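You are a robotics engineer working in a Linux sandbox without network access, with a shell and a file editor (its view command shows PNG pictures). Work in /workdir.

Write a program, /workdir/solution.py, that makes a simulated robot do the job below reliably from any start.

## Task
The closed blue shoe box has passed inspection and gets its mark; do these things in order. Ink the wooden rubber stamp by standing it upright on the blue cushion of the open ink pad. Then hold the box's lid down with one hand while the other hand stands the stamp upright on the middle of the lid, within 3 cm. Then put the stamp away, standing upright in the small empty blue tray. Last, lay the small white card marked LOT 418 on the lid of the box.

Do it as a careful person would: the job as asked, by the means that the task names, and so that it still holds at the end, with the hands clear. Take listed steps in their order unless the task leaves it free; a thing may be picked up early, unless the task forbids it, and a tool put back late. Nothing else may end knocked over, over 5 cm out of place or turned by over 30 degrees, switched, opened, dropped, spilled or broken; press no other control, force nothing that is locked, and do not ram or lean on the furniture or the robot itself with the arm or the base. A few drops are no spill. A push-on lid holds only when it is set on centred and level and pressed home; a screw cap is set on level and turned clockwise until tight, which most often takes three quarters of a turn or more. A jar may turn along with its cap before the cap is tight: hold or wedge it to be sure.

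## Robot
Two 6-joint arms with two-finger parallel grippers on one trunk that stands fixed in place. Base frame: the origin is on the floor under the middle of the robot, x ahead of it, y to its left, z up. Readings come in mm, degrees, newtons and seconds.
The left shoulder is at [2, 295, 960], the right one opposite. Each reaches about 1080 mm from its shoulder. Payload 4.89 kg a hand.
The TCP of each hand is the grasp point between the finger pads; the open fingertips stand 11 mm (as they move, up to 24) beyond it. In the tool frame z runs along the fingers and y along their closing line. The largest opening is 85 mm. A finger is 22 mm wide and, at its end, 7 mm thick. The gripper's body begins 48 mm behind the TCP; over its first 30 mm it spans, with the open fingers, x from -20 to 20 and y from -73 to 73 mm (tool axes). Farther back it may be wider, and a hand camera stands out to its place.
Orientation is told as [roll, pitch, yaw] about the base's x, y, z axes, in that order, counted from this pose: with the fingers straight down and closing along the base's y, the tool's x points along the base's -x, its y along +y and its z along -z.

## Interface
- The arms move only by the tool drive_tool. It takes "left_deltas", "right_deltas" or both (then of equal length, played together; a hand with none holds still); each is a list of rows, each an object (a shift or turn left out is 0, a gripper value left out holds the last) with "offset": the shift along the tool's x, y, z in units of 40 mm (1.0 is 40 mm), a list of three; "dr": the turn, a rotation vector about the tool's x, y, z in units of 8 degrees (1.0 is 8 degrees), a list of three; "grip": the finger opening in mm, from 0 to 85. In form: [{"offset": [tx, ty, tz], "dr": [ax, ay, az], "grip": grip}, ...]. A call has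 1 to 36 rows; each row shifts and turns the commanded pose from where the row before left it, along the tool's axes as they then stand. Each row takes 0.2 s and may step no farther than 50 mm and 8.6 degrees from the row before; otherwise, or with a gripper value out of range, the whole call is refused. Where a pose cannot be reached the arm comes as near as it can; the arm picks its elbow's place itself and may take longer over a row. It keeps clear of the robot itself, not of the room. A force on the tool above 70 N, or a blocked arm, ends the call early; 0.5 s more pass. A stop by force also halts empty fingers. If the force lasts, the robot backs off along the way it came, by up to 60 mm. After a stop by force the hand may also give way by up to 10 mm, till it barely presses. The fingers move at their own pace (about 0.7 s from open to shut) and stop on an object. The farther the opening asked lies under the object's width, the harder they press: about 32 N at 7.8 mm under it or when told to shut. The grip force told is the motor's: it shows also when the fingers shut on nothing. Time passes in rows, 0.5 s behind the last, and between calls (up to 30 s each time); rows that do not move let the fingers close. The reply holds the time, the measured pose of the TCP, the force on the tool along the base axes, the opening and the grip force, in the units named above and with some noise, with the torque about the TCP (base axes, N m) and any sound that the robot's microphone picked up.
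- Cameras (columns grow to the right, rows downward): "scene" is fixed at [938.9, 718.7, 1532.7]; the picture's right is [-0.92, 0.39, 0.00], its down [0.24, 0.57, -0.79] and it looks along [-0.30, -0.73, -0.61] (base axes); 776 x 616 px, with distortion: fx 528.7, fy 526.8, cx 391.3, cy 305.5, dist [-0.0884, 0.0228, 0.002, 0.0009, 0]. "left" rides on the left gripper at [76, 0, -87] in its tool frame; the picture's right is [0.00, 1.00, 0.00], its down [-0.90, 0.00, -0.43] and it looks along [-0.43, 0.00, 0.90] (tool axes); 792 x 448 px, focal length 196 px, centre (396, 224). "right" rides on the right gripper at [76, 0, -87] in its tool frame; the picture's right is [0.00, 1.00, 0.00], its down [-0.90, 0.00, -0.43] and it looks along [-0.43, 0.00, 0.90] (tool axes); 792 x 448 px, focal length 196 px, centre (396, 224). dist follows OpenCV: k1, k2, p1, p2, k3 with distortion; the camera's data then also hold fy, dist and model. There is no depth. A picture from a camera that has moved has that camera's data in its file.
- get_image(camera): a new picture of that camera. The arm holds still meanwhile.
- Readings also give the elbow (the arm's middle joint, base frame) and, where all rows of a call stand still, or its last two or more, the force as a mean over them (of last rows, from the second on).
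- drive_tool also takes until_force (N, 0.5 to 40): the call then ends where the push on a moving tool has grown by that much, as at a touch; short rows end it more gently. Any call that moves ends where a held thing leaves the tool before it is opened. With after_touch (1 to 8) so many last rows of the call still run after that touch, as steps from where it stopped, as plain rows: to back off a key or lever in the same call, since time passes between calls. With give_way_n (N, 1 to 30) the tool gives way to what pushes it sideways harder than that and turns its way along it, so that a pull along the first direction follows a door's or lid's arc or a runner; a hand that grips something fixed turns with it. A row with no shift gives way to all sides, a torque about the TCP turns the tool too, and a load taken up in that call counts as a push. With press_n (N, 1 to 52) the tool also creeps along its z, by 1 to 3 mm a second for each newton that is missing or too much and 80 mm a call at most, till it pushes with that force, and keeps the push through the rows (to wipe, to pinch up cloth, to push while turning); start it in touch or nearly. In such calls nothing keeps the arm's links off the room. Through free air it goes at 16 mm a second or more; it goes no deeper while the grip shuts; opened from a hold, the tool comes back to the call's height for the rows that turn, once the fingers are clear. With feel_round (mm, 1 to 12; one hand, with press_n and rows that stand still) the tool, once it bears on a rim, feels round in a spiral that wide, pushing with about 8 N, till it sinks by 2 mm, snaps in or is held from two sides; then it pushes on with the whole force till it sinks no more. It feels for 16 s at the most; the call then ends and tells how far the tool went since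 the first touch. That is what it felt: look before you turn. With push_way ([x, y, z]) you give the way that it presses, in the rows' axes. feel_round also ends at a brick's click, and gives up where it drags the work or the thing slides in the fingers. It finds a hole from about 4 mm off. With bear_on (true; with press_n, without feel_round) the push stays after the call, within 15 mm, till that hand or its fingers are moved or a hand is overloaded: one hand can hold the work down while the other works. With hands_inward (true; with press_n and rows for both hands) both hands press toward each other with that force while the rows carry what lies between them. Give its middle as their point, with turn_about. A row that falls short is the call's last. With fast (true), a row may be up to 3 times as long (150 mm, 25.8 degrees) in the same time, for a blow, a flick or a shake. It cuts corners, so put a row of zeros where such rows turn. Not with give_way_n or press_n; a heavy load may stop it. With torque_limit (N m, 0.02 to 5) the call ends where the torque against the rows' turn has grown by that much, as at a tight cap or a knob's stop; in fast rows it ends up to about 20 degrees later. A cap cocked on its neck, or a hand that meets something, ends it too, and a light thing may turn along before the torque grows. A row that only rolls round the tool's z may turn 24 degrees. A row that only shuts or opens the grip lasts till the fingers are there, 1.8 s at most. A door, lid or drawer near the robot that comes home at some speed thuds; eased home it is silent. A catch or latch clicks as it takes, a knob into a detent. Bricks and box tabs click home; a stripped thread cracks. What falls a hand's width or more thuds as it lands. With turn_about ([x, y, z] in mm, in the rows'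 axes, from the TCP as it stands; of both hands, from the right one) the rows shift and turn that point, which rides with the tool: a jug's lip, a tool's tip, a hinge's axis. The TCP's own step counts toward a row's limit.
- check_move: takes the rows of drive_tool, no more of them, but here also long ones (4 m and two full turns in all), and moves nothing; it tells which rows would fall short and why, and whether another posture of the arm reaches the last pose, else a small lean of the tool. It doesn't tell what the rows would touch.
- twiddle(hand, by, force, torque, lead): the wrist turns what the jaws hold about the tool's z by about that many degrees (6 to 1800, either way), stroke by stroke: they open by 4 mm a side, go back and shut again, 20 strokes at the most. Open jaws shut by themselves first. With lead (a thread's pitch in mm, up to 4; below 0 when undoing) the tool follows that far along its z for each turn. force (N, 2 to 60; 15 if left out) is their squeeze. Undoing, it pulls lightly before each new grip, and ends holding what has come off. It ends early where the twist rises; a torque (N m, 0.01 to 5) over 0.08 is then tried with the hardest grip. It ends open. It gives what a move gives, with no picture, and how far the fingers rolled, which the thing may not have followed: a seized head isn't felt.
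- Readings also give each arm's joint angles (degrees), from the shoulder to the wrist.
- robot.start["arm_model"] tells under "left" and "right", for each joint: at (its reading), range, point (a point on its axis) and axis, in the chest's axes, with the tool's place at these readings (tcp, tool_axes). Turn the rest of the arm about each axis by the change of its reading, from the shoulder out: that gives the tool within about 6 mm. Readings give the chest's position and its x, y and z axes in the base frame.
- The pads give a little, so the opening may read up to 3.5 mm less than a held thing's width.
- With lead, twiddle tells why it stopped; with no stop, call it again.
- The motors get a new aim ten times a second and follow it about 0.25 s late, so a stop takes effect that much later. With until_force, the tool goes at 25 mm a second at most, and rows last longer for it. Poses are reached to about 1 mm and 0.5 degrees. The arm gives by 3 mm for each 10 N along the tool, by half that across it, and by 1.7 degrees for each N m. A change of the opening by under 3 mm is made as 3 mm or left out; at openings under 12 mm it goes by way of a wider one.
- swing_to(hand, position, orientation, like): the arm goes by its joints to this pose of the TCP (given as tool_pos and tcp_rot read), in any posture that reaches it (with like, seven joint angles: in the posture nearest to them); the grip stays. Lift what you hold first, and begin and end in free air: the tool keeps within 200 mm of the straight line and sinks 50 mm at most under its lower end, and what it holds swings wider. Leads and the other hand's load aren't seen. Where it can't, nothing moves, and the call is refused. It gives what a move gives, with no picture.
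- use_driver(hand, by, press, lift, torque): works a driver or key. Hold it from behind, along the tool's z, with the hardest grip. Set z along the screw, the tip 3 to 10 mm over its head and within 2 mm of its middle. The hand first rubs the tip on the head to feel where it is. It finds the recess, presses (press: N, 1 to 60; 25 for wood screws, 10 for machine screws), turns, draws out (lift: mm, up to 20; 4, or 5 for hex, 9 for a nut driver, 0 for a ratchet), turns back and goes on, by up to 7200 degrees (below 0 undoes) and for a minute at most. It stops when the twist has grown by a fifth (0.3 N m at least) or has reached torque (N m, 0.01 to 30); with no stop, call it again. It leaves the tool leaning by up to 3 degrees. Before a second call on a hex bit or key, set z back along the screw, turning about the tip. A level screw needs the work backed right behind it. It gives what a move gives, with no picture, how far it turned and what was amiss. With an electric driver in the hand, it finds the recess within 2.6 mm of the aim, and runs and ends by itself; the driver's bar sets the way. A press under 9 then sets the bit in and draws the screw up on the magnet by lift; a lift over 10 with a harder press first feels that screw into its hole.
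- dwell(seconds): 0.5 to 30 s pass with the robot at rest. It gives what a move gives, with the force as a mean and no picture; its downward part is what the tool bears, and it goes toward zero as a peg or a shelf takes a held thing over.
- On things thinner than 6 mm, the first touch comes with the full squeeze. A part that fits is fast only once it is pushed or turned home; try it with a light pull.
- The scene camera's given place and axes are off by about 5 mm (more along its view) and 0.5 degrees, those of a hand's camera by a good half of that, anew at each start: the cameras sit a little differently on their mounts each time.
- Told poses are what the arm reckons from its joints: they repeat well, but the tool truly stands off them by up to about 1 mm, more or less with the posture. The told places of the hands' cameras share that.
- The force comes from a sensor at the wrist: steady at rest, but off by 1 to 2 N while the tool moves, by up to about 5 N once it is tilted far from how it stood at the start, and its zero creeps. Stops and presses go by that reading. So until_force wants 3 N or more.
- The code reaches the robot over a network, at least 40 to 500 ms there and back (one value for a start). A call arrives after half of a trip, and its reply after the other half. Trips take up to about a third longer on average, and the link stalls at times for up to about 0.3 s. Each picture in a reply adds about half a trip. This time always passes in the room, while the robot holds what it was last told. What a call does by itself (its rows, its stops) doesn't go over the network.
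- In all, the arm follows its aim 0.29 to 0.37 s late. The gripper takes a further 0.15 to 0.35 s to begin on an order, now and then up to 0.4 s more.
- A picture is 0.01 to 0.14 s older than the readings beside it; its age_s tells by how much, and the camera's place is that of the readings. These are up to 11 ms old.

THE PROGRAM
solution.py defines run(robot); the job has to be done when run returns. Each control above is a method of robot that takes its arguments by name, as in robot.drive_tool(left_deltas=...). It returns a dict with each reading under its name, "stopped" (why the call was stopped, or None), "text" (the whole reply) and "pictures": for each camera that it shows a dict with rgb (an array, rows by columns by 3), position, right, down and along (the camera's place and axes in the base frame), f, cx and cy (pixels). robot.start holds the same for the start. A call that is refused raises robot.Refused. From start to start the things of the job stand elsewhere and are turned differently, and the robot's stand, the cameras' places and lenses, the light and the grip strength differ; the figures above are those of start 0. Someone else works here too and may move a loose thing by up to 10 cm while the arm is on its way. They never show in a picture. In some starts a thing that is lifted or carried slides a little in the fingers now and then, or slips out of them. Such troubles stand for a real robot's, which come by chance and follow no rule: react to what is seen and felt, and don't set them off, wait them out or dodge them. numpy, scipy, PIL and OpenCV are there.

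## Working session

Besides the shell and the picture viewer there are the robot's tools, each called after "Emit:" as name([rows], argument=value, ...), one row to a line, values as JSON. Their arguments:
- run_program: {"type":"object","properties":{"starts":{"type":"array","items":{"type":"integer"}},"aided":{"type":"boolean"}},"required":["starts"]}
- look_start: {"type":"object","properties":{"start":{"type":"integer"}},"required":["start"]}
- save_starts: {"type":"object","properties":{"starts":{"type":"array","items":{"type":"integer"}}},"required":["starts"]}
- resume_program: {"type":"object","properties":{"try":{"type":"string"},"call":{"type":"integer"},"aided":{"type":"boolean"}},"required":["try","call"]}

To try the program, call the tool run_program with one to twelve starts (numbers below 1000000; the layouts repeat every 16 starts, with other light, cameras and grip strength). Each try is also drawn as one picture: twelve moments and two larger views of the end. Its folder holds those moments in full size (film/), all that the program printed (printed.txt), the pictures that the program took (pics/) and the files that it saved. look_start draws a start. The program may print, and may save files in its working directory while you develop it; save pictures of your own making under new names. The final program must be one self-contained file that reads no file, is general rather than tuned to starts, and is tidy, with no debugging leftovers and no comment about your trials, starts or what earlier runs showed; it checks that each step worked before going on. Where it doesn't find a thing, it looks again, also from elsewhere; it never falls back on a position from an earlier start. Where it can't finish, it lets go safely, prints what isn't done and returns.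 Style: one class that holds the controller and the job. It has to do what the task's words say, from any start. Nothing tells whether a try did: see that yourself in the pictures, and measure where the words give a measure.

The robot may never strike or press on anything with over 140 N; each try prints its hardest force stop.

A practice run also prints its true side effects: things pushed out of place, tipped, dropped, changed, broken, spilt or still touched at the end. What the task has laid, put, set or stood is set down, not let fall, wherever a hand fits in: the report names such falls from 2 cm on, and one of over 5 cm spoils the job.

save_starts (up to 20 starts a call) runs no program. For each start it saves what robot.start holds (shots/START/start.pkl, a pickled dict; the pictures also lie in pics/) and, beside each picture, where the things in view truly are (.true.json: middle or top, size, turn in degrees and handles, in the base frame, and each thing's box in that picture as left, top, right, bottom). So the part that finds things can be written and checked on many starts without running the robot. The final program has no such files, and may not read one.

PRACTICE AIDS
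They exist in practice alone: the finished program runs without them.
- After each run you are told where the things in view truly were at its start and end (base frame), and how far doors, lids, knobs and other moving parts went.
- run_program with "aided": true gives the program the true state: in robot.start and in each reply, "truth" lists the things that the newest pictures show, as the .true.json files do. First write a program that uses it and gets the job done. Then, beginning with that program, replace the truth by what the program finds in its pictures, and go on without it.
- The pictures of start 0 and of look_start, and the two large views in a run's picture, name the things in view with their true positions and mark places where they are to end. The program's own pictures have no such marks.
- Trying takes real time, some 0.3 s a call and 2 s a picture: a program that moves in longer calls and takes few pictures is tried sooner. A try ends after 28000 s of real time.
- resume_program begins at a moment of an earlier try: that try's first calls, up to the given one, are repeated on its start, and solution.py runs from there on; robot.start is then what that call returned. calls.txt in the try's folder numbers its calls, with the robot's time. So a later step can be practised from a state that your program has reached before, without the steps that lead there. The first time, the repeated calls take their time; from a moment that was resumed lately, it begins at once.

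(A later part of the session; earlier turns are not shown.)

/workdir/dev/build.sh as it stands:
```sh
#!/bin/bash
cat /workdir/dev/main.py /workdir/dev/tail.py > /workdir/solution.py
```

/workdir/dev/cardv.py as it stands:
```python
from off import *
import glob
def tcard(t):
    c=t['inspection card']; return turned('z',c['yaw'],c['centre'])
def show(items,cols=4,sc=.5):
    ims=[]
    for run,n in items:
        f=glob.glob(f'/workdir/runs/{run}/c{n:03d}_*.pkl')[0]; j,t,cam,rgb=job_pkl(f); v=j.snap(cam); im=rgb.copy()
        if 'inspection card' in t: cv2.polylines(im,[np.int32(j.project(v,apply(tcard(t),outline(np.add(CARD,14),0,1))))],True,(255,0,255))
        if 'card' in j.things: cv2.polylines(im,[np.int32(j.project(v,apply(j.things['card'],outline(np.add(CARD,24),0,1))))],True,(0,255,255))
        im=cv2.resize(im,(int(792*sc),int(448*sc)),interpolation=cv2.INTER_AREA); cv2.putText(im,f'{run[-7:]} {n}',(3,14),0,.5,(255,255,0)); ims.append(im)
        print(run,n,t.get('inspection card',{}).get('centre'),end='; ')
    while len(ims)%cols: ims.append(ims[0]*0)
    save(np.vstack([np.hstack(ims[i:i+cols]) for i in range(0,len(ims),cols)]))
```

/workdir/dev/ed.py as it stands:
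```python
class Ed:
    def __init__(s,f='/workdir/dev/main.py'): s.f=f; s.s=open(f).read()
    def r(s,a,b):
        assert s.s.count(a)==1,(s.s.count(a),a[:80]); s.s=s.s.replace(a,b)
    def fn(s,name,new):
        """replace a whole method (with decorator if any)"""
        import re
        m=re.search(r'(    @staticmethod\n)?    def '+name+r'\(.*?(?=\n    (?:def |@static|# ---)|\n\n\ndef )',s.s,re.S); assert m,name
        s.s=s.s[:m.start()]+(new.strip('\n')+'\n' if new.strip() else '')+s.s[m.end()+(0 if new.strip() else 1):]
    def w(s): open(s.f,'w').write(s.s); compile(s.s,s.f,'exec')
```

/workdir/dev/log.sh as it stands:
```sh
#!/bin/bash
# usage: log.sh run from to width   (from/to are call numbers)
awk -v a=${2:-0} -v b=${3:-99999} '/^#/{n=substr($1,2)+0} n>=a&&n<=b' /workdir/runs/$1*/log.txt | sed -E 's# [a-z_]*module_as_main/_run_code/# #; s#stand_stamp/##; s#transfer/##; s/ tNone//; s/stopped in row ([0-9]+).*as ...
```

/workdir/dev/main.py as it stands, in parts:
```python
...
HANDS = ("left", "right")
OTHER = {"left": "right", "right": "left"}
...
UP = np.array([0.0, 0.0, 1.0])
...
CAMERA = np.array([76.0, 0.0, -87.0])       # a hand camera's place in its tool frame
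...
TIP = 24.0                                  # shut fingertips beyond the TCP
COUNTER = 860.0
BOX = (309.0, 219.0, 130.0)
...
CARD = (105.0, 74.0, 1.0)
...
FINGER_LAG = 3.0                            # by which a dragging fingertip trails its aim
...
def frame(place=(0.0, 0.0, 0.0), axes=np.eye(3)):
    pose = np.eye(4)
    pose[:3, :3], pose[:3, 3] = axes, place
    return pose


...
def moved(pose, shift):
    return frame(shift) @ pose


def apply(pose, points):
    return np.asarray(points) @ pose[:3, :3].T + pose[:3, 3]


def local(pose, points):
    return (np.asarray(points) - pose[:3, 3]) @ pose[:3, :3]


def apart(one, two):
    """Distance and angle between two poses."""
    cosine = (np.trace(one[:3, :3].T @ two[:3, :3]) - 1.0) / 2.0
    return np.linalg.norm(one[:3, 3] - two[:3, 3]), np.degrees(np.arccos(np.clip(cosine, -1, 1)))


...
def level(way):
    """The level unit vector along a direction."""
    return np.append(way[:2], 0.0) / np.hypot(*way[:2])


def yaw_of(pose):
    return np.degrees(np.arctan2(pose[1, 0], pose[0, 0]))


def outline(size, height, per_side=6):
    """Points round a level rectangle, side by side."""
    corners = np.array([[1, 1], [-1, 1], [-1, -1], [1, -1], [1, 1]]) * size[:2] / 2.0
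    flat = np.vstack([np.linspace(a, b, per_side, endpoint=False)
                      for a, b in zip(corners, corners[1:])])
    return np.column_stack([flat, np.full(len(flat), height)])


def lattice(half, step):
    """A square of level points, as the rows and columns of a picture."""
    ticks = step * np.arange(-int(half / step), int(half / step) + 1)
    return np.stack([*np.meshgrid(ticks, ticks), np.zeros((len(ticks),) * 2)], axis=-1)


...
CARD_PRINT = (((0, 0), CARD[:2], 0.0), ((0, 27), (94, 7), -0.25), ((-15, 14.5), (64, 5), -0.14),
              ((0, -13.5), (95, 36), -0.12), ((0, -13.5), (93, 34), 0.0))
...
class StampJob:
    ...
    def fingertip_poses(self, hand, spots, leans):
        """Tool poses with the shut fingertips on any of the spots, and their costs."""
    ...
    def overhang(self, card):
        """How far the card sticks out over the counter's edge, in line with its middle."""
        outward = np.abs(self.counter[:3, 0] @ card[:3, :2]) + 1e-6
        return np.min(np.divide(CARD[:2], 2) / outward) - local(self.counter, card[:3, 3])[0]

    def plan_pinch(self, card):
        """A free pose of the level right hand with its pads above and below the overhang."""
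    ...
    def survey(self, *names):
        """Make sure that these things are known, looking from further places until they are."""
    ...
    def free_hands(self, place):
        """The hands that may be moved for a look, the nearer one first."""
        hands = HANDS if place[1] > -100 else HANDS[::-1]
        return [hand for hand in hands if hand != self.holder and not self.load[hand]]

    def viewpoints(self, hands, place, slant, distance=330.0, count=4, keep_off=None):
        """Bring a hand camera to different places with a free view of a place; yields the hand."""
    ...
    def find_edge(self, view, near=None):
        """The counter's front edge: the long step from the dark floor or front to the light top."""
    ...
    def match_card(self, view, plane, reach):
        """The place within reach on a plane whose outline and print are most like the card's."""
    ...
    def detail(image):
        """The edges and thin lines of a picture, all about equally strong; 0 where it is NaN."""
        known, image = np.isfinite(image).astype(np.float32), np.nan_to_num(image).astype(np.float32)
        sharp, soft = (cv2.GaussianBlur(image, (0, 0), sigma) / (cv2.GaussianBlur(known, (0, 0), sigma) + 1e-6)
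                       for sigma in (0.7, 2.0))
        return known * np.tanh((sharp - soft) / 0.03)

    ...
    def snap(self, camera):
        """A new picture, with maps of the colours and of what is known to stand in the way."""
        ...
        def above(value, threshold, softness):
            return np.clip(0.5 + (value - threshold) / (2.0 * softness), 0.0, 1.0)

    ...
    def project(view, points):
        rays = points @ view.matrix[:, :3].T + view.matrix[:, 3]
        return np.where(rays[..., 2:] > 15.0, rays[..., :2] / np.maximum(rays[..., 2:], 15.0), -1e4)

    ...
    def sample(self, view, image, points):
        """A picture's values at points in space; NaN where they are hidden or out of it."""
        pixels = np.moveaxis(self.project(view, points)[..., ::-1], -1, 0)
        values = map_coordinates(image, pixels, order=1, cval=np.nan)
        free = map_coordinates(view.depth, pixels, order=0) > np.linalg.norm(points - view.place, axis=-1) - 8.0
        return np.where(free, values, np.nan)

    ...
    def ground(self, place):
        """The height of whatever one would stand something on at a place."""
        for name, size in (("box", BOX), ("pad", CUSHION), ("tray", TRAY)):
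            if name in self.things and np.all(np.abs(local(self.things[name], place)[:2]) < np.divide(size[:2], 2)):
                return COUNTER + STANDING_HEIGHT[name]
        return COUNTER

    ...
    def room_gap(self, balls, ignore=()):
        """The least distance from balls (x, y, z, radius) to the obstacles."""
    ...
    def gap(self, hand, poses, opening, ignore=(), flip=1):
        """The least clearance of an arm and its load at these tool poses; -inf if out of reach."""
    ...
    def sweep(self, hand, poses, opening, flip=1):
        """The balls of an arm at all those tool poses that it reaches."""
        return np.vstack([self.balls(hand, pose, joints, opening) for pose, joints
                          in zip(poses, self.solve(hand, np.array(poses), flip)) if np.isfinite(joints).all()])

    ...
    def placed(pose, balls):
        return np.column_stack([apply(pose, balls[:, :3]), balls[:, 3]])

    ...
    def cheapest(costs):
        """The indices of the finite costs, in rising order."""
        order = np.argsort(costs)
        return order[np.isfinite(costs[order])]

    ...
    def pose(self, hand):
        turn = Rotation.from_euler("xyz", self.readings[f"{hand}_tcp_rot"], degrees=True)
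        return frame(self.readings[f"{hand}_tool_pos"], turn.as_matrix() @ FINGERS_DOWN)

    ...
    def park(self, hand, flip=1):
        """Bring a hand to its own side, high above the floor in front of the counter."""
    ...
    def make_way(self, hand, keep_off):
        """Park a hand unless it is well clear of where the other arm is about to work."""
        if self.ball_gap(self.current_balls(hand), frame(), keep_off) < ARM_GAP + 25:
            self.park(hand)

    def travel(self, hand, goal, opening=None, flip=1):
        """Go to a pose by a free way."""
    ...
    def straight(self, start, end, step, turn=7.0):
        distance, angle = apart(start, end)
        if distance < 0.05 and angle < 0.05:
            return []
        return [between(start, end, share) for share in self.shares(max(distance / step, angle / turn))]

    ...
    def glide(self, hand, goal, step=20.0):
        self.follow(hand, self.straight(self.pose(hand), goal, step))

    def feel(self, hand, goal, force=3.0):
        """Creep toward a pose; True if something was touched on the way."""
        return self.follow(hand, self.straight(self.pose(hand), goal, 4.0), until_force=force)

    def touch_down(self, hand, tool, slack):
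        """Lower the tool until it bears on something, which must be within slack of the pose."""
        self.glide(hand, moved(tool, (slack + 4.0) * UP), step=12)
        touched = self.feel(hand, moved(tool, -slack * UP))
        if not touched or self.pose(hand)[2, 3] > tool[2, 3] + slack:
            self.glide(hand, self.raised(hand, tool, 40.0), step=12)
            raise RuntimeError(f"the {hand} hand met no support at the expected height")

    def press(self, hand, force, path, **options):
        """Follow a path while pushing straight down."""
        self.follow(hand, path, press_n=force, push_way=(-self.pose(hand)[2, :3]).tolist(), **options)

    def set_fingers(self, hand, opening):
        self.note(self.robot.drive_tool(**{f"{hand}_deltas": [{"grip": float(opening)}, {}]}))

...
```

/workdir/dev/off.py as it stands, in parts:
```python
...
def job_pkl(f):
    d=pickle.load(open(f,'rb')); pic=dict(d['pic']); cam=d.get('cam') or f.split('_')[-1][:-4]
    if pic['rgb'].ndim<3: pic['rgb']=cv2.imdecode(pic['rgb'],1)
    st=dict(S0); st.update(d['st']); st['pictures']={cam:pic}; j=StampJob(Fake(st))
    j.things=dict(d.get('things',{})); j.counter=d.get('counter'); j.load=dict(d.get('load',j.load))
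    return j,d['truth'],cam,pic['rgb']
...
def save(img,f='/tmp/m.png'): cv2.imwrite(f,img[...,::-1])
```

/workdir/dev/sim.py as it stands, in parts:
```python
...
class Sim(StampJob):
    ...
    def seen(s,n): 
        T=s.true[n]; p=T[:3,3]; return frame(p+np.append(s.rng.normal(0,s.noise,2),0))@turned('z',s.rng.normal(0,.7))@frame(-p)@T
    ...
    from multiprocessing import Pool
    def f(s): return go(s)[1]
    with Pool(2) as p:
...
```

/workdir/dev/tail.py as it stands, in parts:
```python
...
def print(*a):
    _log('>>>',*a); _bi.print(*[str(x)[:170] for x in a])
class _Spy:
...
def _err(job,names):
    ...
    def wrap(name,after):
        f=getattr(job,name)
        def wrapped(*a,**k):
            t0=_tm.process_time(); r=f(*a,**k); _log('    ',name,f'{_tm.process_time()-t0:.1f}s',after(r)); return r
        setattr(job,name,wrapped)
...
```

```bash
cd /workdir/dev; cat > /tmp/a.py <<'E'
from cardv import *
ims=[]
for f in '006_start5/c151_left 006_start1/c009_left 006_start5/c096_scene 006_start1/c034_right 006_start4/c009_left 005_start0/c096_right 006_start5/c051_left 005_start0/c056_left'.split():
    j,t,cam,rgb=job_pkl(f'/workdir/runs/{f}.pkl'); v=j.snap(cam); T=tcard(t)
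    for P,r in [(j.counter@frame((150,50,0)),450.),(j.things['box']@frame(130*UP),190.)]:
        X=j.match_card(v,P,r)
        if X is None or np.linalg.norm(X[:3,3]-T[:3,3])<15: continue
        Q=apply(X,lattice(110,1.)[::-1]); uv=j.project(v,Q).astype(np.float32); im=cv2.remap(rgb,uv[...,0],uv[...,1],cv2.INTER_CUBIC)
        h=~np.isfinite(j.sample(v,v.white,Q)); im[h]=im[h]//2+np.uint8([60,0,0])
        cv2.rectangle(im,(110-52,110-37),(110+52,110+37),(255,0,255)); cv2.putText(im,f'{f[4:]} {j.dbg:.2f}',(1,11),0,.4,(255,255,0)); ims.append(im); print(f,X[:3,3].round(),T[:3,3],np.linalg.norm(X[:3,3]-v.place).round())
while len(ims)%5: ims.append(ims[0]*0)
save(np.vstack([np.hstack(ims[i:i+5]) for i in range(0,len(ims),5)]))
E
./py /tmp/a.py
```

```text
006_start5/c151_left [ 754. -350.  990.] [ 754. -333.  990.] 818.0
006_start1/c009_left [1108. -176.  860.] [676. 143. 860.] 528.0
006_start5/c096_scene [767.  59. 860.] [778.  48. 860.] 1130.0
006_start5/c096_scene [ 618. -442.  990.] [778.  48. 860.] 1394.0
006_start1/c034_right [ 928. -431.  990.] [676. 143. 860.] 248.0
006_start4/c009_left [ 413. -204.  860.] [684. -39. 860.] 509.0
005_start0/c096_right [ 606. -429.  990.] [647. -10. 860.] 412.0
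006_start5/c051_left [ 611. -469.  990.] [748. -23. 860.] 323.0
005_start0/c056_left [ 809. -427.  990.] [702.  -4. 860.] 257.0
```

View /tmp/m.png

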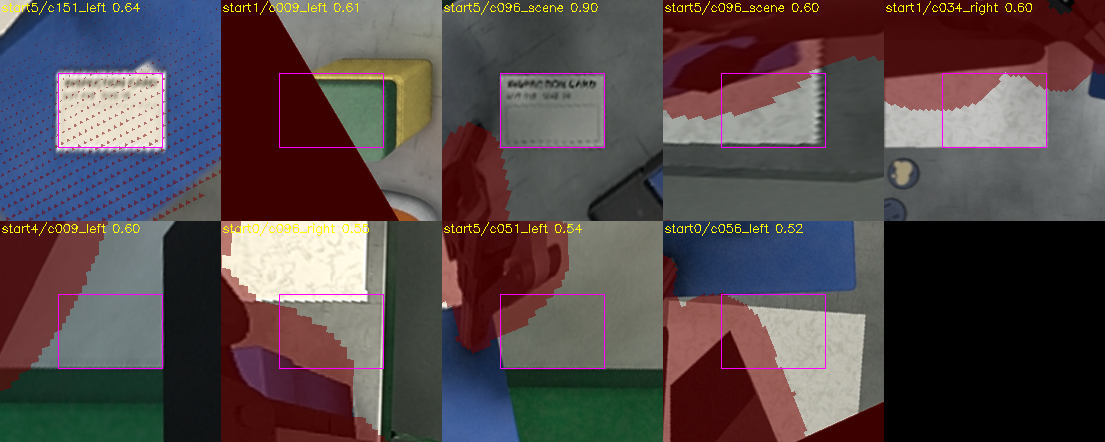

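```bash
cd /workdir/dev; cat > /tmp/e.py <<'E'
from ed import Ed
e=Ed()
e.r('CARD_MATCH = 0.5 ','CARD_MATCH = 0.6 ')
e.r('above(top, 95.0, 15.0)','above(top, 70.0, 15.0)')
e.r('''    def match_card(self, view, plane, reach):
        """The place within reach on a plane whose outline and print are most like the card's."""''','''    def match_card(self, view, plane, reach, share):
        """The place within reach on a plane whose outline and print are most like the card's.

        share is how much of the card has to be in sight for a full score.
        """''')
e.r('0.7 * wanted @ wanted','share * wanted @ wanted')
e.r('''        blank = np.all(np.abs(patch[..., :2] - CARD_PRINT[-1][0]) < np.divide(CARD_PRINT[-1][1], 2), axis=-1)
''','''        inner = np.all(np.abs(patch[..., :2]) < np.divide(CARD[:2], 2) - 4.0, axis=-1)
''')
e.r('patch[blank]','patch[inner]')
e.r('white > 0.75 * shown > 0.2','white > 0.7 * shown > 0.15')
e.r('likely = cv2.blur(paper, (25, 25))[half:-half, half:-half] > 0.3','likely = cv2.blur(paper, (25, 25))[half:-half, half:-half] > 0.6 * share - 0.15')
e.r('''> np.linalg.norm(points - view.place, axis=-1) - 8.0''','''> np.linalg.norm(points - view.place, axis=-1) - 8.0''')
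e.r('view.depth = np.minimum(view.arms, view.box)','view.depth = np.minimum(view.arms, view.box + 20.0)')
e.fn('search_card','''
    def search_card(self, view):
        """The card anywhere on the counter or on the lid."""
        card = self.match_card(view, self.counter @ frame((230, 50, 0)), 480.0, 0.95)
        if card is not None and local(self.counter, card[:3, 3])[0] > -10:
            return card
        if "box" in self.things:
            card = self.match_card(view, self.things["box"] @ frame(BOX[2] * UP), 170.0, 0.95)
            if card is not None and self.ground(card[:3, 3]) == COUNTER + BOX[2]:
                return card
        return None
''')
e.fn('find_card','''
    def find_card(self, hands=None, keep_off=None):
        """Find the card, looking from a slant that keeps the counter's glare off it."""
        if any(self.see_card(hand) for hand in hands or HANDS):
            return
        if "card" not in self.things:
            hint = self.search_card(self.snap("scene"))
            if hint is not None:
                self.things["card"] = hint
        places = [apply(self.counter, (depth, along, 0)) for depth, along in product((80, 280), (50, 300, -200))]
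        for place in [self.things["card"][:3, 3]] if "card" in self.things else places:
            for hand in self.viewpoints(hands or self.free_hands(place), place, (30, 58), keep_off=keep_off):
                if self.see_card(hand):
                    return
        self.things.pop("card", None)
        raise RuntimeError("the card is not seen")

    def see_card(self, hand):
        """Bring the card and the counter's edge beside it up to date; True if seen from close by."""
        view = self.snap(hand)
        card = self.match_card(view, self.things["card"], 24.0, 0.5) if "card" in self.things else None
        if card is None:
            card = self.search_card(view)
        if card is None:
            return False
        self.things["card"] = card
        if np.linalg.norm(card[:3, 3] - view.place) > 480:
            return False
        depth, along, height = local(self.counter, card[:3, 3])
        edge = self.find_edge(view, along)
        if edge is not None:
            self.counter = edge
        return edge is not None or depth > 70 or height > 5
''')
e.fn('plan_slide','''
    def plan_slide(self):
        """Hand, tool pose on the card, and the card's next stop (counter frame) toward the edge."""
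        card = self.things["card"]
        now = local(self.counter, card[:3, 3]) * (1, 1, 0)
        edge_depth = np.clip(self.overhang(card) + now[0] - 34.0, 13.0, 24.0)
        spot = card[:3, 3] + 7.0 * self.counter[:3, 0] + CARD[2] * UP
        poses = {}
        for hand in HANDS:
            tools, costs = self.fingertip_poses(hand, [spot], range(0, 45, 10))
            sights = tools[:, :3, :3] @ (TIP * UP - CAMERA)
            slants = np.degrees(np.arccos(-sights[:, 2] / np.linalg.norm(sights, axis=1)))
            poses[hand] = tools[self.cheapest(costs + 4.0 * np.maximum(0.0, np.abs(slants - 43.0) - 10.0))[:80]]
        ends = [np.array([edge_depth, now[1] + side, 0.0]) for side in sorted(range(-300, 301, 20), key=abs)]
        ends = [end for end in ends if self.plan_pinch(moved(card, self.counter[:3, :3] @ (end - now))) is not None]
        ways = [[end] for end in ends] + [[np.array([now[0], end[1], 0.0]), end] for end in ends]
        rim = self.placed(card, np.column_stack([outline(CARD, 5.0), np.zeros(24)]))
        for spare, way in product((8.0, -3.0, -np.inf), ways):
            stops = [self.counter[:3, :3] @ (stop - now) for stop in (now, *way)]
            shifts = np.vstack([np.linspace(a, b, 7)[1:] for a, b in zip(stops, stops[1:])])
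            swept = np.vstack([self.placed(frame(shift), rim) for shift in shifts])
            if self.room_gap(swept, ("counter",)) < min(spare, self.room_gap(rim, ("counter",)) - 1.0):
                continue
            for rank, hand in product(range(80), HANDS):
                for tool in poses[hand][rank:rank + 1]:
                    path = [moved(tool, shift) for shift in (0 * UP, 50 * UP, *shifts[1::2], stops[-1] + 50 * UP)]
                    if self.gap(hand, path, 0.0, ("counter", "other arm")) > 10:
                        return hand, tool, way[0]
        raise RuntimeError("no free way for the card to the counter's edge")
''')
e.fn('slide_card','''
    def slide_card(self):
        """Draw the card toward the counter's edge with the shut fingertips, stage by stage."""
        hand, tool, goal = self.plan_slide()
        way = [tool, moved(tool, apply(self.counter, goal) - self.things["card"][:3, 3]), moved(tool, 50 * UP)]
        self.make_way(OTHER[hand], self.sweep(hand, way, 0.0))
        self.travel(hand, way[-1], 0.0)
        grasp = tool[:3, 3] - self.things["card"][:3, 3]
        self.touch_down(hand, tool, 6.0)
        for _ in range(5):
            if not self.see_card(hand):
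                break
            start, card = self.pose(hand), self.things["card"]
            shift = (apply(self.counter, goal) - card[:3, 3]) * (1, 1, 0)
            distance = np.linalg.norm(shift)
            if distance < 4.0 or np.linalg.norm(start[:3, 3] - card[:3, 3] - grasp) > 20.0:
                break
            shift *= 1.0 if distance < 36.0 else 1.0 - 18.0 / distance
            end = moved(start, shift + FINGER_LAG * level(shift))
            self.press(hand, 5.0, [start] * 3 + self.straight(start, end, 9.0) + [end])
            self.things["card"] = moved(card, shift)
        self.glide(hand, moved(self.pose(hand), 50 * UP), step=15)
''')
e.fn('pinch_card','''
    def pinch_card(self, hand, tool):
        """Take the overhanging card by its faces while the other hand watches, and lift it."""
        watcher, inward = OTHER[hand], self.counter[:3, 0]
        lifts = [8.0 * UP, 14.0 * inward + 24.0 * UP, 35.0 * inward + 85.0 * UP]
        way = [tool @ frame(-70 * UP), tool, moved(tool, lifts[-1]), moved(tool, 200 * UP)]
        keep_off = self.sweep(hand, way, 30.0, -1)
        self.park(watcher)
        self.travel(hand, way[0], 30.0, flip=-1)
        self.find_card([watcher], keep_off)
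        card, tool = self.things["card"], self.plan_pinch(self.things["card"], tool)
        if tool is None or apart(tool, way[1])[0] > 25:
            raise RuntimeError("the card has moved")
        self.glide(hand, tool @ frame(-70 * UP))
        self.glide(hand, tool @ frame(-45 * UP))
        self.feel(hand, tool @ frame(8 * UP))
        tool = moved(self.pose(hand) @ frame(-3 * UP), (tool[2, 3] - self.pose(hand)[2, 3]) * UP)
        self.glide(hand, tool)
        if not self.see_card(watcher) or apart(card, self.things["card"])[0] > 8:
            self.glide(hand, tool @ frame(-70 * UP))
            raise RuntimeError("the card is not between the fingers")
        self.set_fingers(hand, 0)
        self.load[hand] = "card", np.linalg.inv(self.pose(hand)) @ self.things.pop("card")
        for lift in lifts:
            self.glide(hand, moved(tool, lift), step=12)
        if not self.sees_held_card(hand, watcher):
            for lift in (*lifts[1::-1], 0 * UP):
                self.glide(hand, moved(tool, lift), step=12)
            self.load[hand] = None
            self.set_fingers(hand, 30.0)
            self.glide(hand, tool @ frame(-70 * UP))
            raise RuntimeError("the card did not come along")
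''')
e.fn('check_held_card','''
    def sees_held_card(self, hand, watcher):
        """Look for the card in the fingers, and note how it sits there."""
        expected = self.pose(hand) @ self.load[hand][1]
        for _ in chain([watcher], self.viewpoints([watcher], expected[:3, 3], (20, 55))):
            view = self.snap(watcher)
            card = self.match_card(view, expected, 24.0, 0.7)
            if card is not None and card[:3, 2] @ (view.place - card[:3, 3]) > 100:
                self.load[hand] = "card", np.linalg.inv(self.pose(hand)) @ card
                return True
        return False
''')
e.r('from itertools import product','from itertools import chain, product')
e.r('''    def plan_pinch(self, card):''','''    def plan_pinch(self, card, like=None):''')
e.r('''                 + 10.0 * (tools[:, 1, 0] < 0))
''','''                 + 10.0 * (tools[:, 1, 0] < 0))
        if like is not None:
            costs += [10.0 * apart(like, tool)[1] for tool in tools]
''')
e.r('if tool is None or apart(tool, way[1])[0] > 25:','if tool is None or apart(tool, way[1])[0] > 25 or apart(tool, way[1])[1] > 12:')
e.r('''        for _ in range(5):
            self.survey("box", "tray", "pad")
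            self.find_card()''','''        for _ in range(6):
            self.survey("box", "tray", "pad")
            self.find_card()''')
e.w()
s=Ed('/workdir/dev/sim.py')
s.r("    def match_card(s,view,plane,reach,**k): return s.true['card']","""    def sees_held_card(s,hand,watcher): return bool(s.held[hand])
    def see_card(s,hand):
        if s.hook: s.hook(s)
        s.things['card']=s.seen('card'); return True""")
s.r("(35,55)","(30,58)")
s.w()
t=Ed('/workdir/dev/tail.py')
t.r("wrap('find_card',lambda r:_err(job,['card'])+f' edge {job.counter[0,3]:.1f} {yaw_of(job.counter):.1f} over {job.overhang(job.things[\"card\"]):.1f}')","wrap('see_card',lambda r:f'{r} m{job.dbg:.2f} '+_err(job,['card'])+(f' edge {job.counter[0,3]:.1f} over {job.overhang(job.things[\"card\"]):.1f}' if 'card' in job.things else ''))\n    wrap('sees_held_card',lambda r:f'{r} m{job.dbg:.2f}')")
t.r("_tb.extract_stack()[:-1] if f.name not in(","_tb.extract_stack()[:-1] if f.name not in('look','_run_module_as_main',")
t.w()
E
./py /tmp/e.py; time ./py sim.py | cut -c1-250
```

```text
OK   0 92c 749r gap41 4s l:s@14 l:s@130 l:s@3 r:c@130 1 laying the card on the lid: the card is not between the fingers
OK   1 93c 831r gap32 5s l:s@14 l:s@130 l:s@3 r:c@130 1 laying the card on the lid: the card is not between the fingers
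OK   2 93c 776r gap42 5s l:s@14 l:s@130 l:s@3 r:c@130 0 
OK   3 92c 810r gap68 3s r:s@14 r:s@130 r:s@3 r:c@130 1 laying the card on the lid: the card is not between the fingers
OK   4 96c 855r gap52 5s l:s@14 r:s@130 l:s@3 r:c@130 1 laying the card on the lid: the card is not between the fingers
OK   5 94c 850r gap43 5s l:s@14 l:s@130 l:s@3 r:c@130 1 laying the card on the lid: the card is not between the fingers
OK   6 96c 841r gap52 5s l:s@14 r:s@130 l:s@3 r:c@130 1 laying the card on the lid: the card is not between the fingers
OK   7 82c 715r gap18 4s l:s@14 r:s@130 l:s@3 r:c@130 0 
OK   8 92c 745r gap33 4s l:s@14 l:s@130 l:s@3 r:c@130 1 laying the card on the lid: the card is not between the fingers
OK   9 95c 819r gap46 4s l:s@14 r:s@130 r:s@3 r:c@130 1 laying the card on the lid: the card is not between the fingers
OK   10 93c 880r gap52 4s l:s@14 l:s@130 l:s@3 r:c@130 1 laying the card on the lid: the card is not between the fingers
OK   11 92c 779r gap52 5s l:s@14 l:s@130 l:s@3 r:c@130 1 laying the card on the lid: the card is not between the fingers
OK   12 95c 883r gap34 4s l:s@14 r:s@130 r:s@3 r:c@130 1 laying the card on the lid: the card is not between the fingers
OK   13 93c 797r gap52 4s l:s@14 l:s@130 l:s@3 r:c@130 0 
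OK   14 93c 808r gap65 4s l:s@14 l:s@130 l:s@3 r:c@130 1 laying the card on the lid: the card is not between the fingers
OK   15 92c 780r gap50 5s l:s@14 l:s@130 l:s@3 r:c@130 1 laying the card on the lid: the card is not between the fingers
real	0m39.266s
user	1m15.268s
sys	0m0.256s
```

```bash
cd /workdir/dev; sed -i 's/def f(s): return go(s)\[1\]/def f(s): return go(s,seed=s)[1]/' sim.py; ./build.sh
```

```text
(no output)
```

Emit:
run_program(starts=[2,3,4,6,7,8,9,10], aided=true)

```text
start 2: the program ran to its end; ended at 217 s after 113 calls; force stops 0; side effects: none; picture: runs/007_start2/film.png
truly, at the start (base frame, mm): rubber stamp middle [746.0, 203.0, 899.0], turned 0.0 degrees; ink pad top [893.0, 99.0, 874.0], turned -134.0 degrees; box lid middle [755.0, -217.0, 972.0], turned 0.0 degrees; sachet tray top [842.0, 332.0, 863.0], turned -68.0 degrees; inspection card middle [613.0, 167.0, 860.0], turned -98.0 degrees; shoe box middle [755.0, -217.0, 923.0], turned 0.0 degrees
truly, at the end (base frame, mm): rubber stamp middle [839.0, 334.0, 903.0], turned 56.0 degrees; ink pad top [893.0, 99.0, 874.0], turned -134.0 degrees; box lid middle [755.0, -217.0, 972.0], turned 0.0 degrees; sachet tray top [842.0, 332.0, 863.0], turned -68.0 degrees; inspection card middle [752.0, -216.0, 990.0], turned -108.0 degrees
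truly, parts that move: spray bottle trigger turns from 0 (shut) to 20 (open) degrees: -0 at the start, -0 to -0 on the way, -0 at the end; left bench cupboard door turns from 0 (shut) to 108 (open) degrees: 0 at the start, 0 to 0 on the way, 0 at the end
done: inking the stamp
done: stamping the lid
done: putting the stamp away
done: laying the card on the lid
truth: ['ink pad 4mm tilt0', 'box lid 6mm tilt0', 'sachet tray 4mm tilt0']

start 3: the program ran to its end; ended at 227 s after 114 calls; force stops 0; side effects: none; picture: runs/007_start3/film.png
truly, at the start (base frame, mm): rubber stamp middle [732.0, 31.0, 899.0], turned 0.0 degrees; ink pad top [936.0, 3.0, 874.0], turned -62.0 degrees; box lid middle [884.0, -306.0, 972.0], turned -93.0 degrees; sachet tray top [801.0, 263.0, 863.0], turned 57.0 degrees; inspection card middle [804.0, 17.0, 860.0], turned 91.0 degrees
truly, at the end (base frame, mm): rubber stamp middle [803.0, 262.0, 903.0], turned -16.0 degrees; ink pad top [936.0, 3.0, 874.0], turned -62.0 degrees; box lid middle [884.0, -306.0, 972.0], turned -93.0 degrees; sachet tray top [801.0, 263.0, 863.0], turned 57.0 degrees; inspection card middle [883.0, -310.0, 990.0], turned 90.0 degrees
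truly, parts that move: spray bottle trigger turns from 0 (shut) to 20 (open) degrees: -0 at the start, -0 to -0 on the way, -0 at the end; top packing bench drawer slides from 0 (shut) to 495 (open) mm: 0 at the start, 0 to 0 on the way, 0 at the end; left bench cupboard door turns from 0 (shut) to 108 (open) degrees: 0 at the start, 0 to 0 on the way, 0 at the end
done: inking the stamp
done: stamping the lid
done: putting the stamp away
done: laying the card on the lid
truth: ['ink pad 3mm tilt0', 'box lid 5mm tilt0', 'sachet tray 2mm tilt0']

start 4: the program ran to its end; ended at 554 s after 366 calls; force stops 0; side effects: none; picture: runs/007_start4/film.png
truly, at the start (base frame, mm): rubber stamp middle [711.0, 104.0, 899.0], turned 0.0 degrees; ink pad top [818.0, 1.0, 874.0], turned -114.0 degrees; box lid middle [749.0, -276.0, 972.0], turned -168.0 degrees; sachet tray top [979.0, 254.0, 863.0], turned 19.0 degrees; inspection card middle [684.0, -39.0, 860.0], turned 115.0 degrees
truly, at the end (base frame, mm): rubber stamp middle [978.0, 251.0, 903.0], turned -93.0 degrees; ink pad top [818.0, 1.0, 874.0], turned -114.0 degrees; box lid middle [749.0, -276.0, 972.0], turned -168.0 degrees; sachet tray top [979.0, 254.0, 863.0], turned 19.0 degrees; inspection card middle [687.0, -40.0, 860.0], turned 115.0 degrees; shoe box middle [749.0, -276.0, 923.0], turned -168.0 degrees
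truly, parts that move: spray bottle trigger turns from 0 (shut) to 20 (open) degrees: -0 at the start, -0 to -0 on the way, -0 at the end; left bench cupboard door turns from 0 (shut) to 108 (open) degrees: 0 at the start, 0 to 0 on the way, 0 at the end
done: inking the stamp
done: stamping the lid
done: putting the stamp away
laying the card on the lid: the card is not on the lid yet
laying the card on the lid: the card is not on the lid yet
laying the card on the lid: the card is not on the lid yet
laying the card on the lid: the card is not on the lid yet
laying the card on the lid: the card is not on the lid yet
laying the card on the lid: the card is not on the lid yet
laying the card on the lid: the card is not on the lid yet
laying the card on the lid: the card is not on the lid yet
not done: laying the card on the lid
truth: ['ink pad 4mm tilt0', 'box lid 1mm tilt0', 'sachet tray 3mm tilt0']

start 6: the program ran to its end; ended at 234 s after 118 calls; force stops 0; side effects: none; picture: runs/007_start6/film.png
truly, at the start (base frame, mm): rubber stamp middle [784.0, 163.0, 899.0], turned 0.0 degrees; ink pad top [899.0, 16.0, 874.0], turned -10.0 degrees; box lid middle [722.0, -229.0, 972.0], turned 27.0 degrees; sachet tray top [1013.0, 398.0, 863.0], turned 91.0 degrees; inspection card middle [730.0, 59.0, 860.0], turned -163.0 degrees
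truly, at the end (base frame, mm): rubber stamp middle [1013.0, 400.0, 903.0], turned 40.0 degrees; ink pad top [899.0, 16.0, 874.0], turned -10.0 degrees; box lid middle [722.0, -229.0, 972.0], turned 27.0 degrees; sachet tray top [1013.0, 398.0, 863.0], turned 91.0 degrees; inspection card middle [719.0, -227.0, 990.0], turned -177.0 degrees; shoe box middle [722.0, -229.0, 923.0], turned 27.0 degrees
truly, parts that move: spray bottle trigger turns from 0 (shut) to 20 (open) degrees: -0 at the start, -0 to -0 on the way, -0 at the end; left bench cupboard door turns from 0 (shut) to 108 (open) degrees: 0 at the start, 0 to 0 on the way, 0 at the end
done: inking the stamp
done: stamping the lid
done: putting the stamp away
done: laying the card on the lid
truth: ['ink pad 2mm tilt0', 'box lid 1mm tilt0', 'sachet tray 2mm tilt0']

start 7: the program ran to its end; ended at 249 s after 128 calls; force stops 0; side effects: none; picture: runs/007_start7/film.png
truly, at the start (base frame, mm): rubber stamp middle [776.0, 102.0, 899.0], turned 0.0 degrees; ink pad top [888.0, 40.0, 874.0], turned -168.0 degrees; box lid middle [710.0, -366.0, 972.0], turned -136.0 degrees; sachet tray top [979.0, 275.0, 863.0], turned -17.0 degrees; inspection card middle [717.0, -91.0, 860.0], turned 160.0 degrees; shoe box middle [710.0, -366.0, 923.0], turned -136.0 degrees
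truly, at the end (base frame, mm): rubber stamp middle [979.0, 278.0, 903.0], turned 67.0 degrees; ink pad top [888.0, 40.0, 874.0], turned -168.0 degrees; box lid middle [710.0, -366.0, 972.0], turned -136.0 degrees; sachet tray top [979.0, 275.0, 863.0], turned -17.0 degrees; inspection card middle [722.0, -377.0, 990.0], turned 164.0 degrees; shoe box middle [710.0, -366.0, 923.0], turned -136.0 degrees
truly, parts that move: top packing bench drawer slides from 0 (shut) to 495 (open) mm: 0 at the start, 0 to 0 on the way, 0 at the end; spray bottle trigger turns from 0 (shut) to 20 (open) degrees: -0 at the start, -0 to -0 on the way, -0 at the end; second packing bench drawer slides from 0 (shut) to 495 (open) mm: 0 at the start, 0 to 0 on the way, 0 at the end; left bench cupboard door turns from 0 (shut) to 108 (open) degrees: 0 at the start, 0 to 0 on the way, 0 at the end
done: inking the stamp
done: stamping the lid
done: putting the stamp away
done: laying the card on the lid
truth: ['ink pad 3mm tilt0', 'box lid 6mm tilt0', 'sachet tray 3mm tilt0']

start 8: the program ran to its end; ended at 549 s after 360 calls; force stops 0; side effects: none; picture: runs/007_start8/film.png
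truly, at the start (base frame, mm): rubber stamp middle [723.0, 59.0, 899.0], turned 0.0 degrees; ink pad top [888.0, 15.0, 874.0], turned -121.0 degrees; box lid middle [799.0, -236.0, 972.0], turned 171.0 degrees; sachet tray top [776.0, 258.0, 863.0], turned 150.0 degrees; inspection card middle [630.0, -23.0, 860.0], turned 109.0 degrees; shoe box middle [799.0, -236.0, 923.0], turned 171.0 degrees
truly, at the end (base frame, mm): rubber stamp middle [776.0, 260.0, 903.0], turned 75.0 degrees; ink pad top [888.0, 15.0, 874.0], turned -121.0 degrees; box lid middle [799.0, -236.0, 972.0], turned 171.0 degrees; sachet tray top [776.0, 258.0, 863.0], turned 150.0 degrees; inspection card middle [631.0, -22.0, 860.0], turned 109.0 degrees; shoe box middle [799.0, -236.0, 923.0], turned 171.0 degrees; sachet tray middle [776.0, 258.0, 875.0], turned -120.0 degrees
truly, parts that move: spray bottle trigger turns from 0 (shut) to 20 (open) degrees: -0 at the start, -0 to -0 on the way, -0 at the end
done: inking the stamp
done: stamping the lid
done: putting the stamp away
laying the card on the lid: the card is not on the lid yet
laying the card on the lid: the card is not on the lid yet
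laying the card on the lid: the card is not on the lid yet
laying the card on the lid: the card is not on the lid yet
laying the card on the lid: the card is not on the lid yet
laying the card on the lid: the card is not on the lid yet
laying the card on the lid: the card is not on the lid yet
laying the card on the lid: the card is not on the lid yet
not done: laying the card on the lid
truth: ['ink pad 1mm tilt0', 'box lid 2mm tilt0', 'sachet tray 2mm tilt0']

start 9: the program ran to its end; ended at 246 s after 121 calls; force stops 0; side effects: none; picture: runs/007_start9/film.png
truly, at the start (base frame, mm): rubber stamp middle [712.0, 118.0, 899.0], turned 0.0 degrees; ink pad top [837.0, 51.0, 874.0], turned -96.0 degrees; box lid middle [710.0, -260.0, 972.0], turned -120.0 degrees; sachet tray top [812.0, 357.0, 864.0], turned -21.0 degrees; inspection card middle [641.0, 235.0, 860.0], turned 98.0 degrees
truly, at the end (base frame, mm): rubber stamp middle [798.0, 350.0, 904.0], turned -69.0 degrees; ink pad top [837.0, 51.0, 874.0], turned -96.0 degrees; box lid middle [710.0, -260.0, 972.0], turned -120.0 degrees; sachet tray top [812.0, 357.0, 864.0], turned -21.0 degrees; inspection card middle [718.0, -267.0, 990.0], turned 85.0 degrees; shoe box middle [710.0, -260.0, 923.0], turned -120.0 degrees
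truly, parts that move: spray bottle trigger turns from 0 (shut) to 20 (open) degrees: -0 at the start, -0 to -0 on the way, -0 at the end; top packing bench drawer slides from 0 (shut) to 495 (open) mm: 0 at the start, 0 to 0 on the way, 0 at the end
done: inking the stamp
done: stamping the lid
done: putting the stamp away
done: laying the card on the lid
truth: ['ink pad 4mm tilt0', 'box lid 8mm tilt0', 'sachet tray 16mm tilt1']

start 10: the program ran to its end; ended at 408 s after 188 calls; force stops 0; side effects: none; picture: runs/007_start10/film.png
truly, at the start (base frame, mm): rubber stamp middle [753.0, 262.0, 899.0], turned 0.0 degrees; ink pad top [970.0, 127.0, 874.0], turned 65.0 degrees; box lid middle [875.0, -250.0, 972.0], turned -101.0 degrees; sachet tray top [1024.0, 409.0, 863.0], turned -68.0 degrees; inspection card middle [787.0, 33.0, 860.0], turned 100.0 degrees
truly, at the end (base frame, mm): rubber stamp middle [1026.0, 408.0, 903.0], turned 68.0 degrees; ink pad top [970.0, 127.0, 874.0], turned 65.0 degrees; box lid middle [875.0, -250.0, 972.0], turned -101.0 degrees; sachet tray top [1024.0, 409.0, 863.0], turned -68.0 degrees; inspection card middle [880.0, -246.0, 990.0], turned 93.0 degrees
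truly, parts that move: spray bottle trigger turns from 0 (shut) to 20 (open) degrees: -0 at the start, -0 to -0 on the way, -0 at the end; left bench cupboard door turns from 0 (shut) to 108 (open) degrees: 0 at the start, 0 to 0 on the way, 0 at the end
done: inking the stamp
done: stamping the lid
done: putting the stamp away
laying the card on the lid: the card is not between the fingers
laying the card on the lid: the card is not between the fingers
laying the card on the lid: the card is not between the fingers
laying the card on the lid: the card is not between the fingers
done: laying the card on the lid
truth: ['ink pad 4mm tilt0', 'box lid 12mm tilt0', 'sachet tray 2mm tilt0']
```

```bash
cd /workdir; for s in 2 3 4 6 7 8 9 10; do echo "== $s"; dev/log.sh 007_start$s 0 135 170 | grep -B1 "see_card [0-9]\|sees_held_card [0-9]" | grep -v '^--' | paste - - | sed -E 's/^(#[0-9]+) ([a-z_]*)\/?[a-z_\/]* (left|right) +\t +(see_card|sees_held_card) [0-9.]+s/\1 \2 \3/; s/true\[[^]]*\]//; s/ card d/ d/; s/ +/ /g' | head -$([ $s = 10 ] && echo 22 || echo 11); done
```

```text
== 2
#73 find_card left False m0.60 
#74 find_card right False m0.60 
#77 find_card left True m0.84 d(5,1,0deg) edge 582.1 over 1.8
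#82 slide_card left True m0.62 d(4,2,0deg) edge 587.1 over 7.4
#84 slide_card left True m0.63 d(5,2,-0deg) edge 586.5 over 24.3
#86 find_card left True m0.76 d(4,1,-0deg) edge 585.8 over 24.1
#92 pinch_card left True m0.74 d(5,1,0deg) edge 584.7 over 22.0
#97 pinch_card left True m0.73 d(5,1,1deg) edge 584.7 over 21.7
#102 pinch_card left True m0.84
#110 find_card left False m0.60 d(2,3,-3deg) edge 584.7 over -130.0
#111 find_card right True m0.75 d(1,3,-0deg) edge 581.5 over -132.9
== 3
#70 find_card left False m0.68 d(-0,-4,-0deg) edge 629.0 over -137.7
#71 find_card right False m0.60 d(-0,-4,-0deg) edge 629.0 over -137.7
#73 find_card right True m0.88 d(2,2,-0deg) edge 631.4 over -137.6
#78 slide_card right True m0.64 d(-3,2,-0deg) edge 627.6 over -136.2
#80 slide_card right True m0.71 d(-4,2,-1deg) edge 629.0 over -3.2
#82 slide_card right True m0.75 d(-2,1,-1deg) edge 629.0 over 24.6
#84 find_card left False m0.84 d(0,-2,-1deg) edge 629.0 over 21.8
#85 find_card right True m0.82 d(-3,2,-1deg) edge 628.4 over 24.3
#90 pinch_card left False m0.82 d(1,-3,-0deg) edge 628.4 over 21.0
#92 pinch_card left True m0.71 d(3,0,-1deg) edge 633.6 over 24.2
#97 pinch_card left True m0.70 d(2,0,-0deg) edge 633.6 over 24.5
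== 4
#74 find_card left False m0.60 
#75 find_card right False m0.92 d(2,-1,1deg) edge 577.7 over -66.7
#77 find_card left True m0.91 d(0,-5,0deg) edge 581.3 over -61.6
#82 slide_card left False m0.60 d(0,-5,0deg) edge 581.3 over -61.6
#84 find_card left True m0.72 d(-2,-3,0deg) edge 583.2 over -58.2
#88 slide_card left False m0.60 d(-2,-3,0deg) edge 583.2 over -58.2
#90 find_card left True m0.72 d(-2,-2,0deg) edge 582.7 over -58.3
#94 slide_card left False m0.60 d(-2,-2,0deg) edge 582.7 over -58.3
#96 find_card left True m0.72 d(-1,-3,-0deg) edge 583.0 over -58.7
#100 slide_card left False m0.60 d(-1,-3,-0deg) edge 583.0 over -58.7
#102 find_card left True m0.73 d(-1,-4,0deg) edge 583.0 over -58.9
== 6
#74 find_card left False m0.86 d(0,-4,0deg) edge 580.6 over -94.4
#75 find_card right False m0.60 d(0,-4,0deg) edge 580.6 over -94.4
#77 find_card left True m0.92 d(2,-0,1deg) edge 581.6 over -94.9
#82 slide_card left True m0.76 d(0,1,1deg) edge 582.7 over -92.6
#84 slide_card left True m0.73 d(1,0,-0deg) edge 583.5 over 10.0
#86 slide_card left True m0.75 d(1,0,-0deg) edge 583.1 over 34.6
#88 find_card left True m0.82 d(1,0,0deg) edge 583.0 over 35.0
#94 pinch_card left False m0.74 d(1,1,-0deg) edge 583.0 over 34.4
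#96 pinch_card left True m0.89 d(2,-0,-0deg) edge 579.4 over 30.3
#101 pinch_card left True m0.83 d(1,0,-1deg) edge 579.3 over 30.4
#106 pinch_card left True m0.84
== 7
#74 find_card left False m0.60 
#75 find_card right False m0.60 
#78 find_card right True m0.88 d(3,1,-0deg) edge 580.8 over -82.8
#83 slide_card right False m0.60 d(-36,-49,-0deg) edge 580.8 over -82.8
#85 find_card left True m0.70 d(-0,1,1deg) edge 580.8 over -119.5
#91 slide_card left True m0.67 d(-2,1,-1deg) edge 581.1 over -116.5
#93 slide_card left True m0.67 d(-1,2,-0deg) edge 581.2 over 9.2
#95 slide_card left True m0.66 d(-1,-0,1deg) edge 580.9 over 36.6
#97 find_card left True m0.77 d(-2,1,0deg) edge 580.8 over 37.0
#102 pinch_card left False m0.78 d(-2,4,0deg) edge 580.8 over 36.9
#104 pinch_card left True m0.90 d(-2,2,0deg) edge 576.6 over 33.0
== 8
#71 find_card left True m0.79 d(-4,-5,-0deg) edge 576.8 over -9.7
#75 slide_card right False m0.60 d(-4,-5,-0deg) edge 576.8 over -9.7
#77 find_card left True m0.76 d(-4,-5,0deg) edge 576.7 over -9.6
#81 slide_card right False m0.60 d(-4,-5,0deg) edge 576.7 over -9.6
#83 find_card left True m0.77 d(-4,-5,-0deg) edge 576.7 over -10.0
#87 slide_card right False m0.60 d(-4,-5,-0deg) edge 576.7 over -10.0
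#89 find_card left True m0.76 d(-4,-5,0deg) edge 576.8 over -9.7
#93 slide_card right False m0.60 d(-4,-5,0deg) edge 576.8 over -9.7
#95 find_card left True m0.76 d(-4,-5,-0deg) edge 576.8 over -10.1
#99 slide_card right False m0.60 d(-4,-5,-0deg) edge 576.8 over -10.1
#101 find_card left True m0.77 d(-4,-5,0deg) edge 576.7 over -9.8
== 9
#74 find_card left False m0.71 d(-7,-1,-1deg) edge 573.4 over -23.7
#75 find_card right False m0.60 d(-7,-1,-1deg) edge 573.4 over -23.7
#77 find_card left True m0.90 d(-5,-1,-1deg) edge 574.8 over -24.2
#82 slide_card left True m0.68 d(-5,-2,-1deg) edge 576.9 over -21.6
#84 slide_card left True m0.66 d(-6,-1,-1deg) edge 574.9 over 2.9
#86 slide_card left True m0.65 d(-5,-2,-1deg) edge 573.8 over 24.0
#88 find_card left True m0.77 d(-5,-1,-1deg) edge 574.8 over 25.6
#94 pinch_card left False m0.82 d(-5,-1,-1deg) edge 574.8 over 26.6
#96 pinch_card left True m0.68 d(-3,-5,-0deg) edge 578.4 over 27.8
#101 pinch_card left True m0.61 d(-3,-4,-1deg) edge 578.3 over 27.9
#106 pinch_card left True m0.81
== 10
#80 find_card left False m0.60 
#81 find_card right False m0.60 
#84 find_card left True m0.76 d(4,-5,-0deg) edge 630.0 over -122.9
#89 slide_card left False m0.60 d(4,-5,-0deg) edge 630.0 over -122.9
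#91 find_card left False m0.60 d(4,-5,-0deg) edge 630.0 over -122.9
#92 find_card right False m0.60 d(4,-5,-0deg) edge 630.0 over -122.9
#94 find_card left True m0.85 d(-3,3,-0deg) edge 625.4 over -120.9
#98 slide_card left True m0.66 d(-2,2,-0deg) edge 625.4 over -121.7
#100 slide_card left False m0.60 d(-11,3,-0deg) edge 625.4 over 6.6
#102 find_card left True m0.72 d(-3,2,-1deg) edge 627.8 over 0.4
#106 slide_card left True m0.62 d(-2,3,-1deg) edge 627.6 over -0.0
#108 slide_card left True m0.70 d(-2,3,-0deg) edge 628.4 over 25.2
#110 find_card left True m0.73 d(-2,2,-1deg) edge 627.8 over 25.8
#116 pinch_card left False m0.83 d(-3,3,-1deg) edge 627.8 over 26.3
#118 pinch_card left True m0.66 d(-5,-0,-1deg) edge 626.9 over 27.8
#123 pinch_card left False m0.60 d(-5,-0,-1deg) edge 626.9 over 27.8
#125 find_card left True m0.67 d(-5,-1,-0deg) edge 626.9 over 27.3
#128 pinch_card left False m0.84 d(-2,3,-1deg) edge 626.9 over 24.9
#130 pinch_card left True m0.67 d(-5,-1,-1deg) edge 626.8 over 27.5
#135 pinch_card left False m0.60 d(-5,-1,-1deg) edge 626.8 over 27.5
```

```bash
cd /workdir/dev; cat >> cardv.py <<'E'
def rect(items,cols=6,share=.5):
    import main; keep=main.CARD_MATCH; main.CARD_MATCH=.1; ims=[]
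    for run,n in items:
        f=glob.glob(f'/workdir/runs/{run}/c{n:03d}_*.pkl')[0]; j,t,cam,rgb=job_pkl(f); v=j.snap(cam); T=tcard(t)
        X=j.match_card(v,j.things.get('card',T),24.,share); sc=j.dbg; X=T if X is None else X
        Q=apply(X,lattice(75,.6)[::-1]); uv=j.project(v,Q).astype(np.float32); im=cv2.remap(rgb,uv[...,0],uv[...,1],cv2.INTER_CUBIC)
        h=~np.isfinite(j.sample(v,v.white,Q)); im[h]=im[h]//2+np.uint8([60,0,0])
        d=j.detail(j.sample(v,v.white,apply(X,lattice(75,2.)[::-1]))); d=cv2.resize(np.uint8(127+127*d),im.shape[:2],interpolation=cv2.INTER_NEAREST)
        cv2.rectangle(im,(125-87,125-62),(125+87,125+62),(255,0,255)); cv2.putText(im,f'{run[4:]} {n} {sc:.2f} {(X[:2,3]-T[:2,3]).round()}',(1,11),0,.4,(255,255,0)); ims.append(np.vstack([im,np.dstack([d]*3)]))
    main.CARD_MATCH=keep
    while len(ims)%cols: ims.append(ims[0]*0)
    save(np.vstack([np.hstack(ims[i:i+cols]) for i in range(0,len(ims),cols)]))
E
cat > /tmp/a.py <<'E'
from cardv import *
rect([('007_start4',82),('007_start8',75),('007_start10',89),('007_start10',100),('007_start10',123),('007_start10',118),('007_start2',82),('007_start9',101),('007_start7',83),('007_start7',91),('007_start6',82),('007_start3',78)])
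E
./py /tmp/a.py
```

```text
(no output)
```

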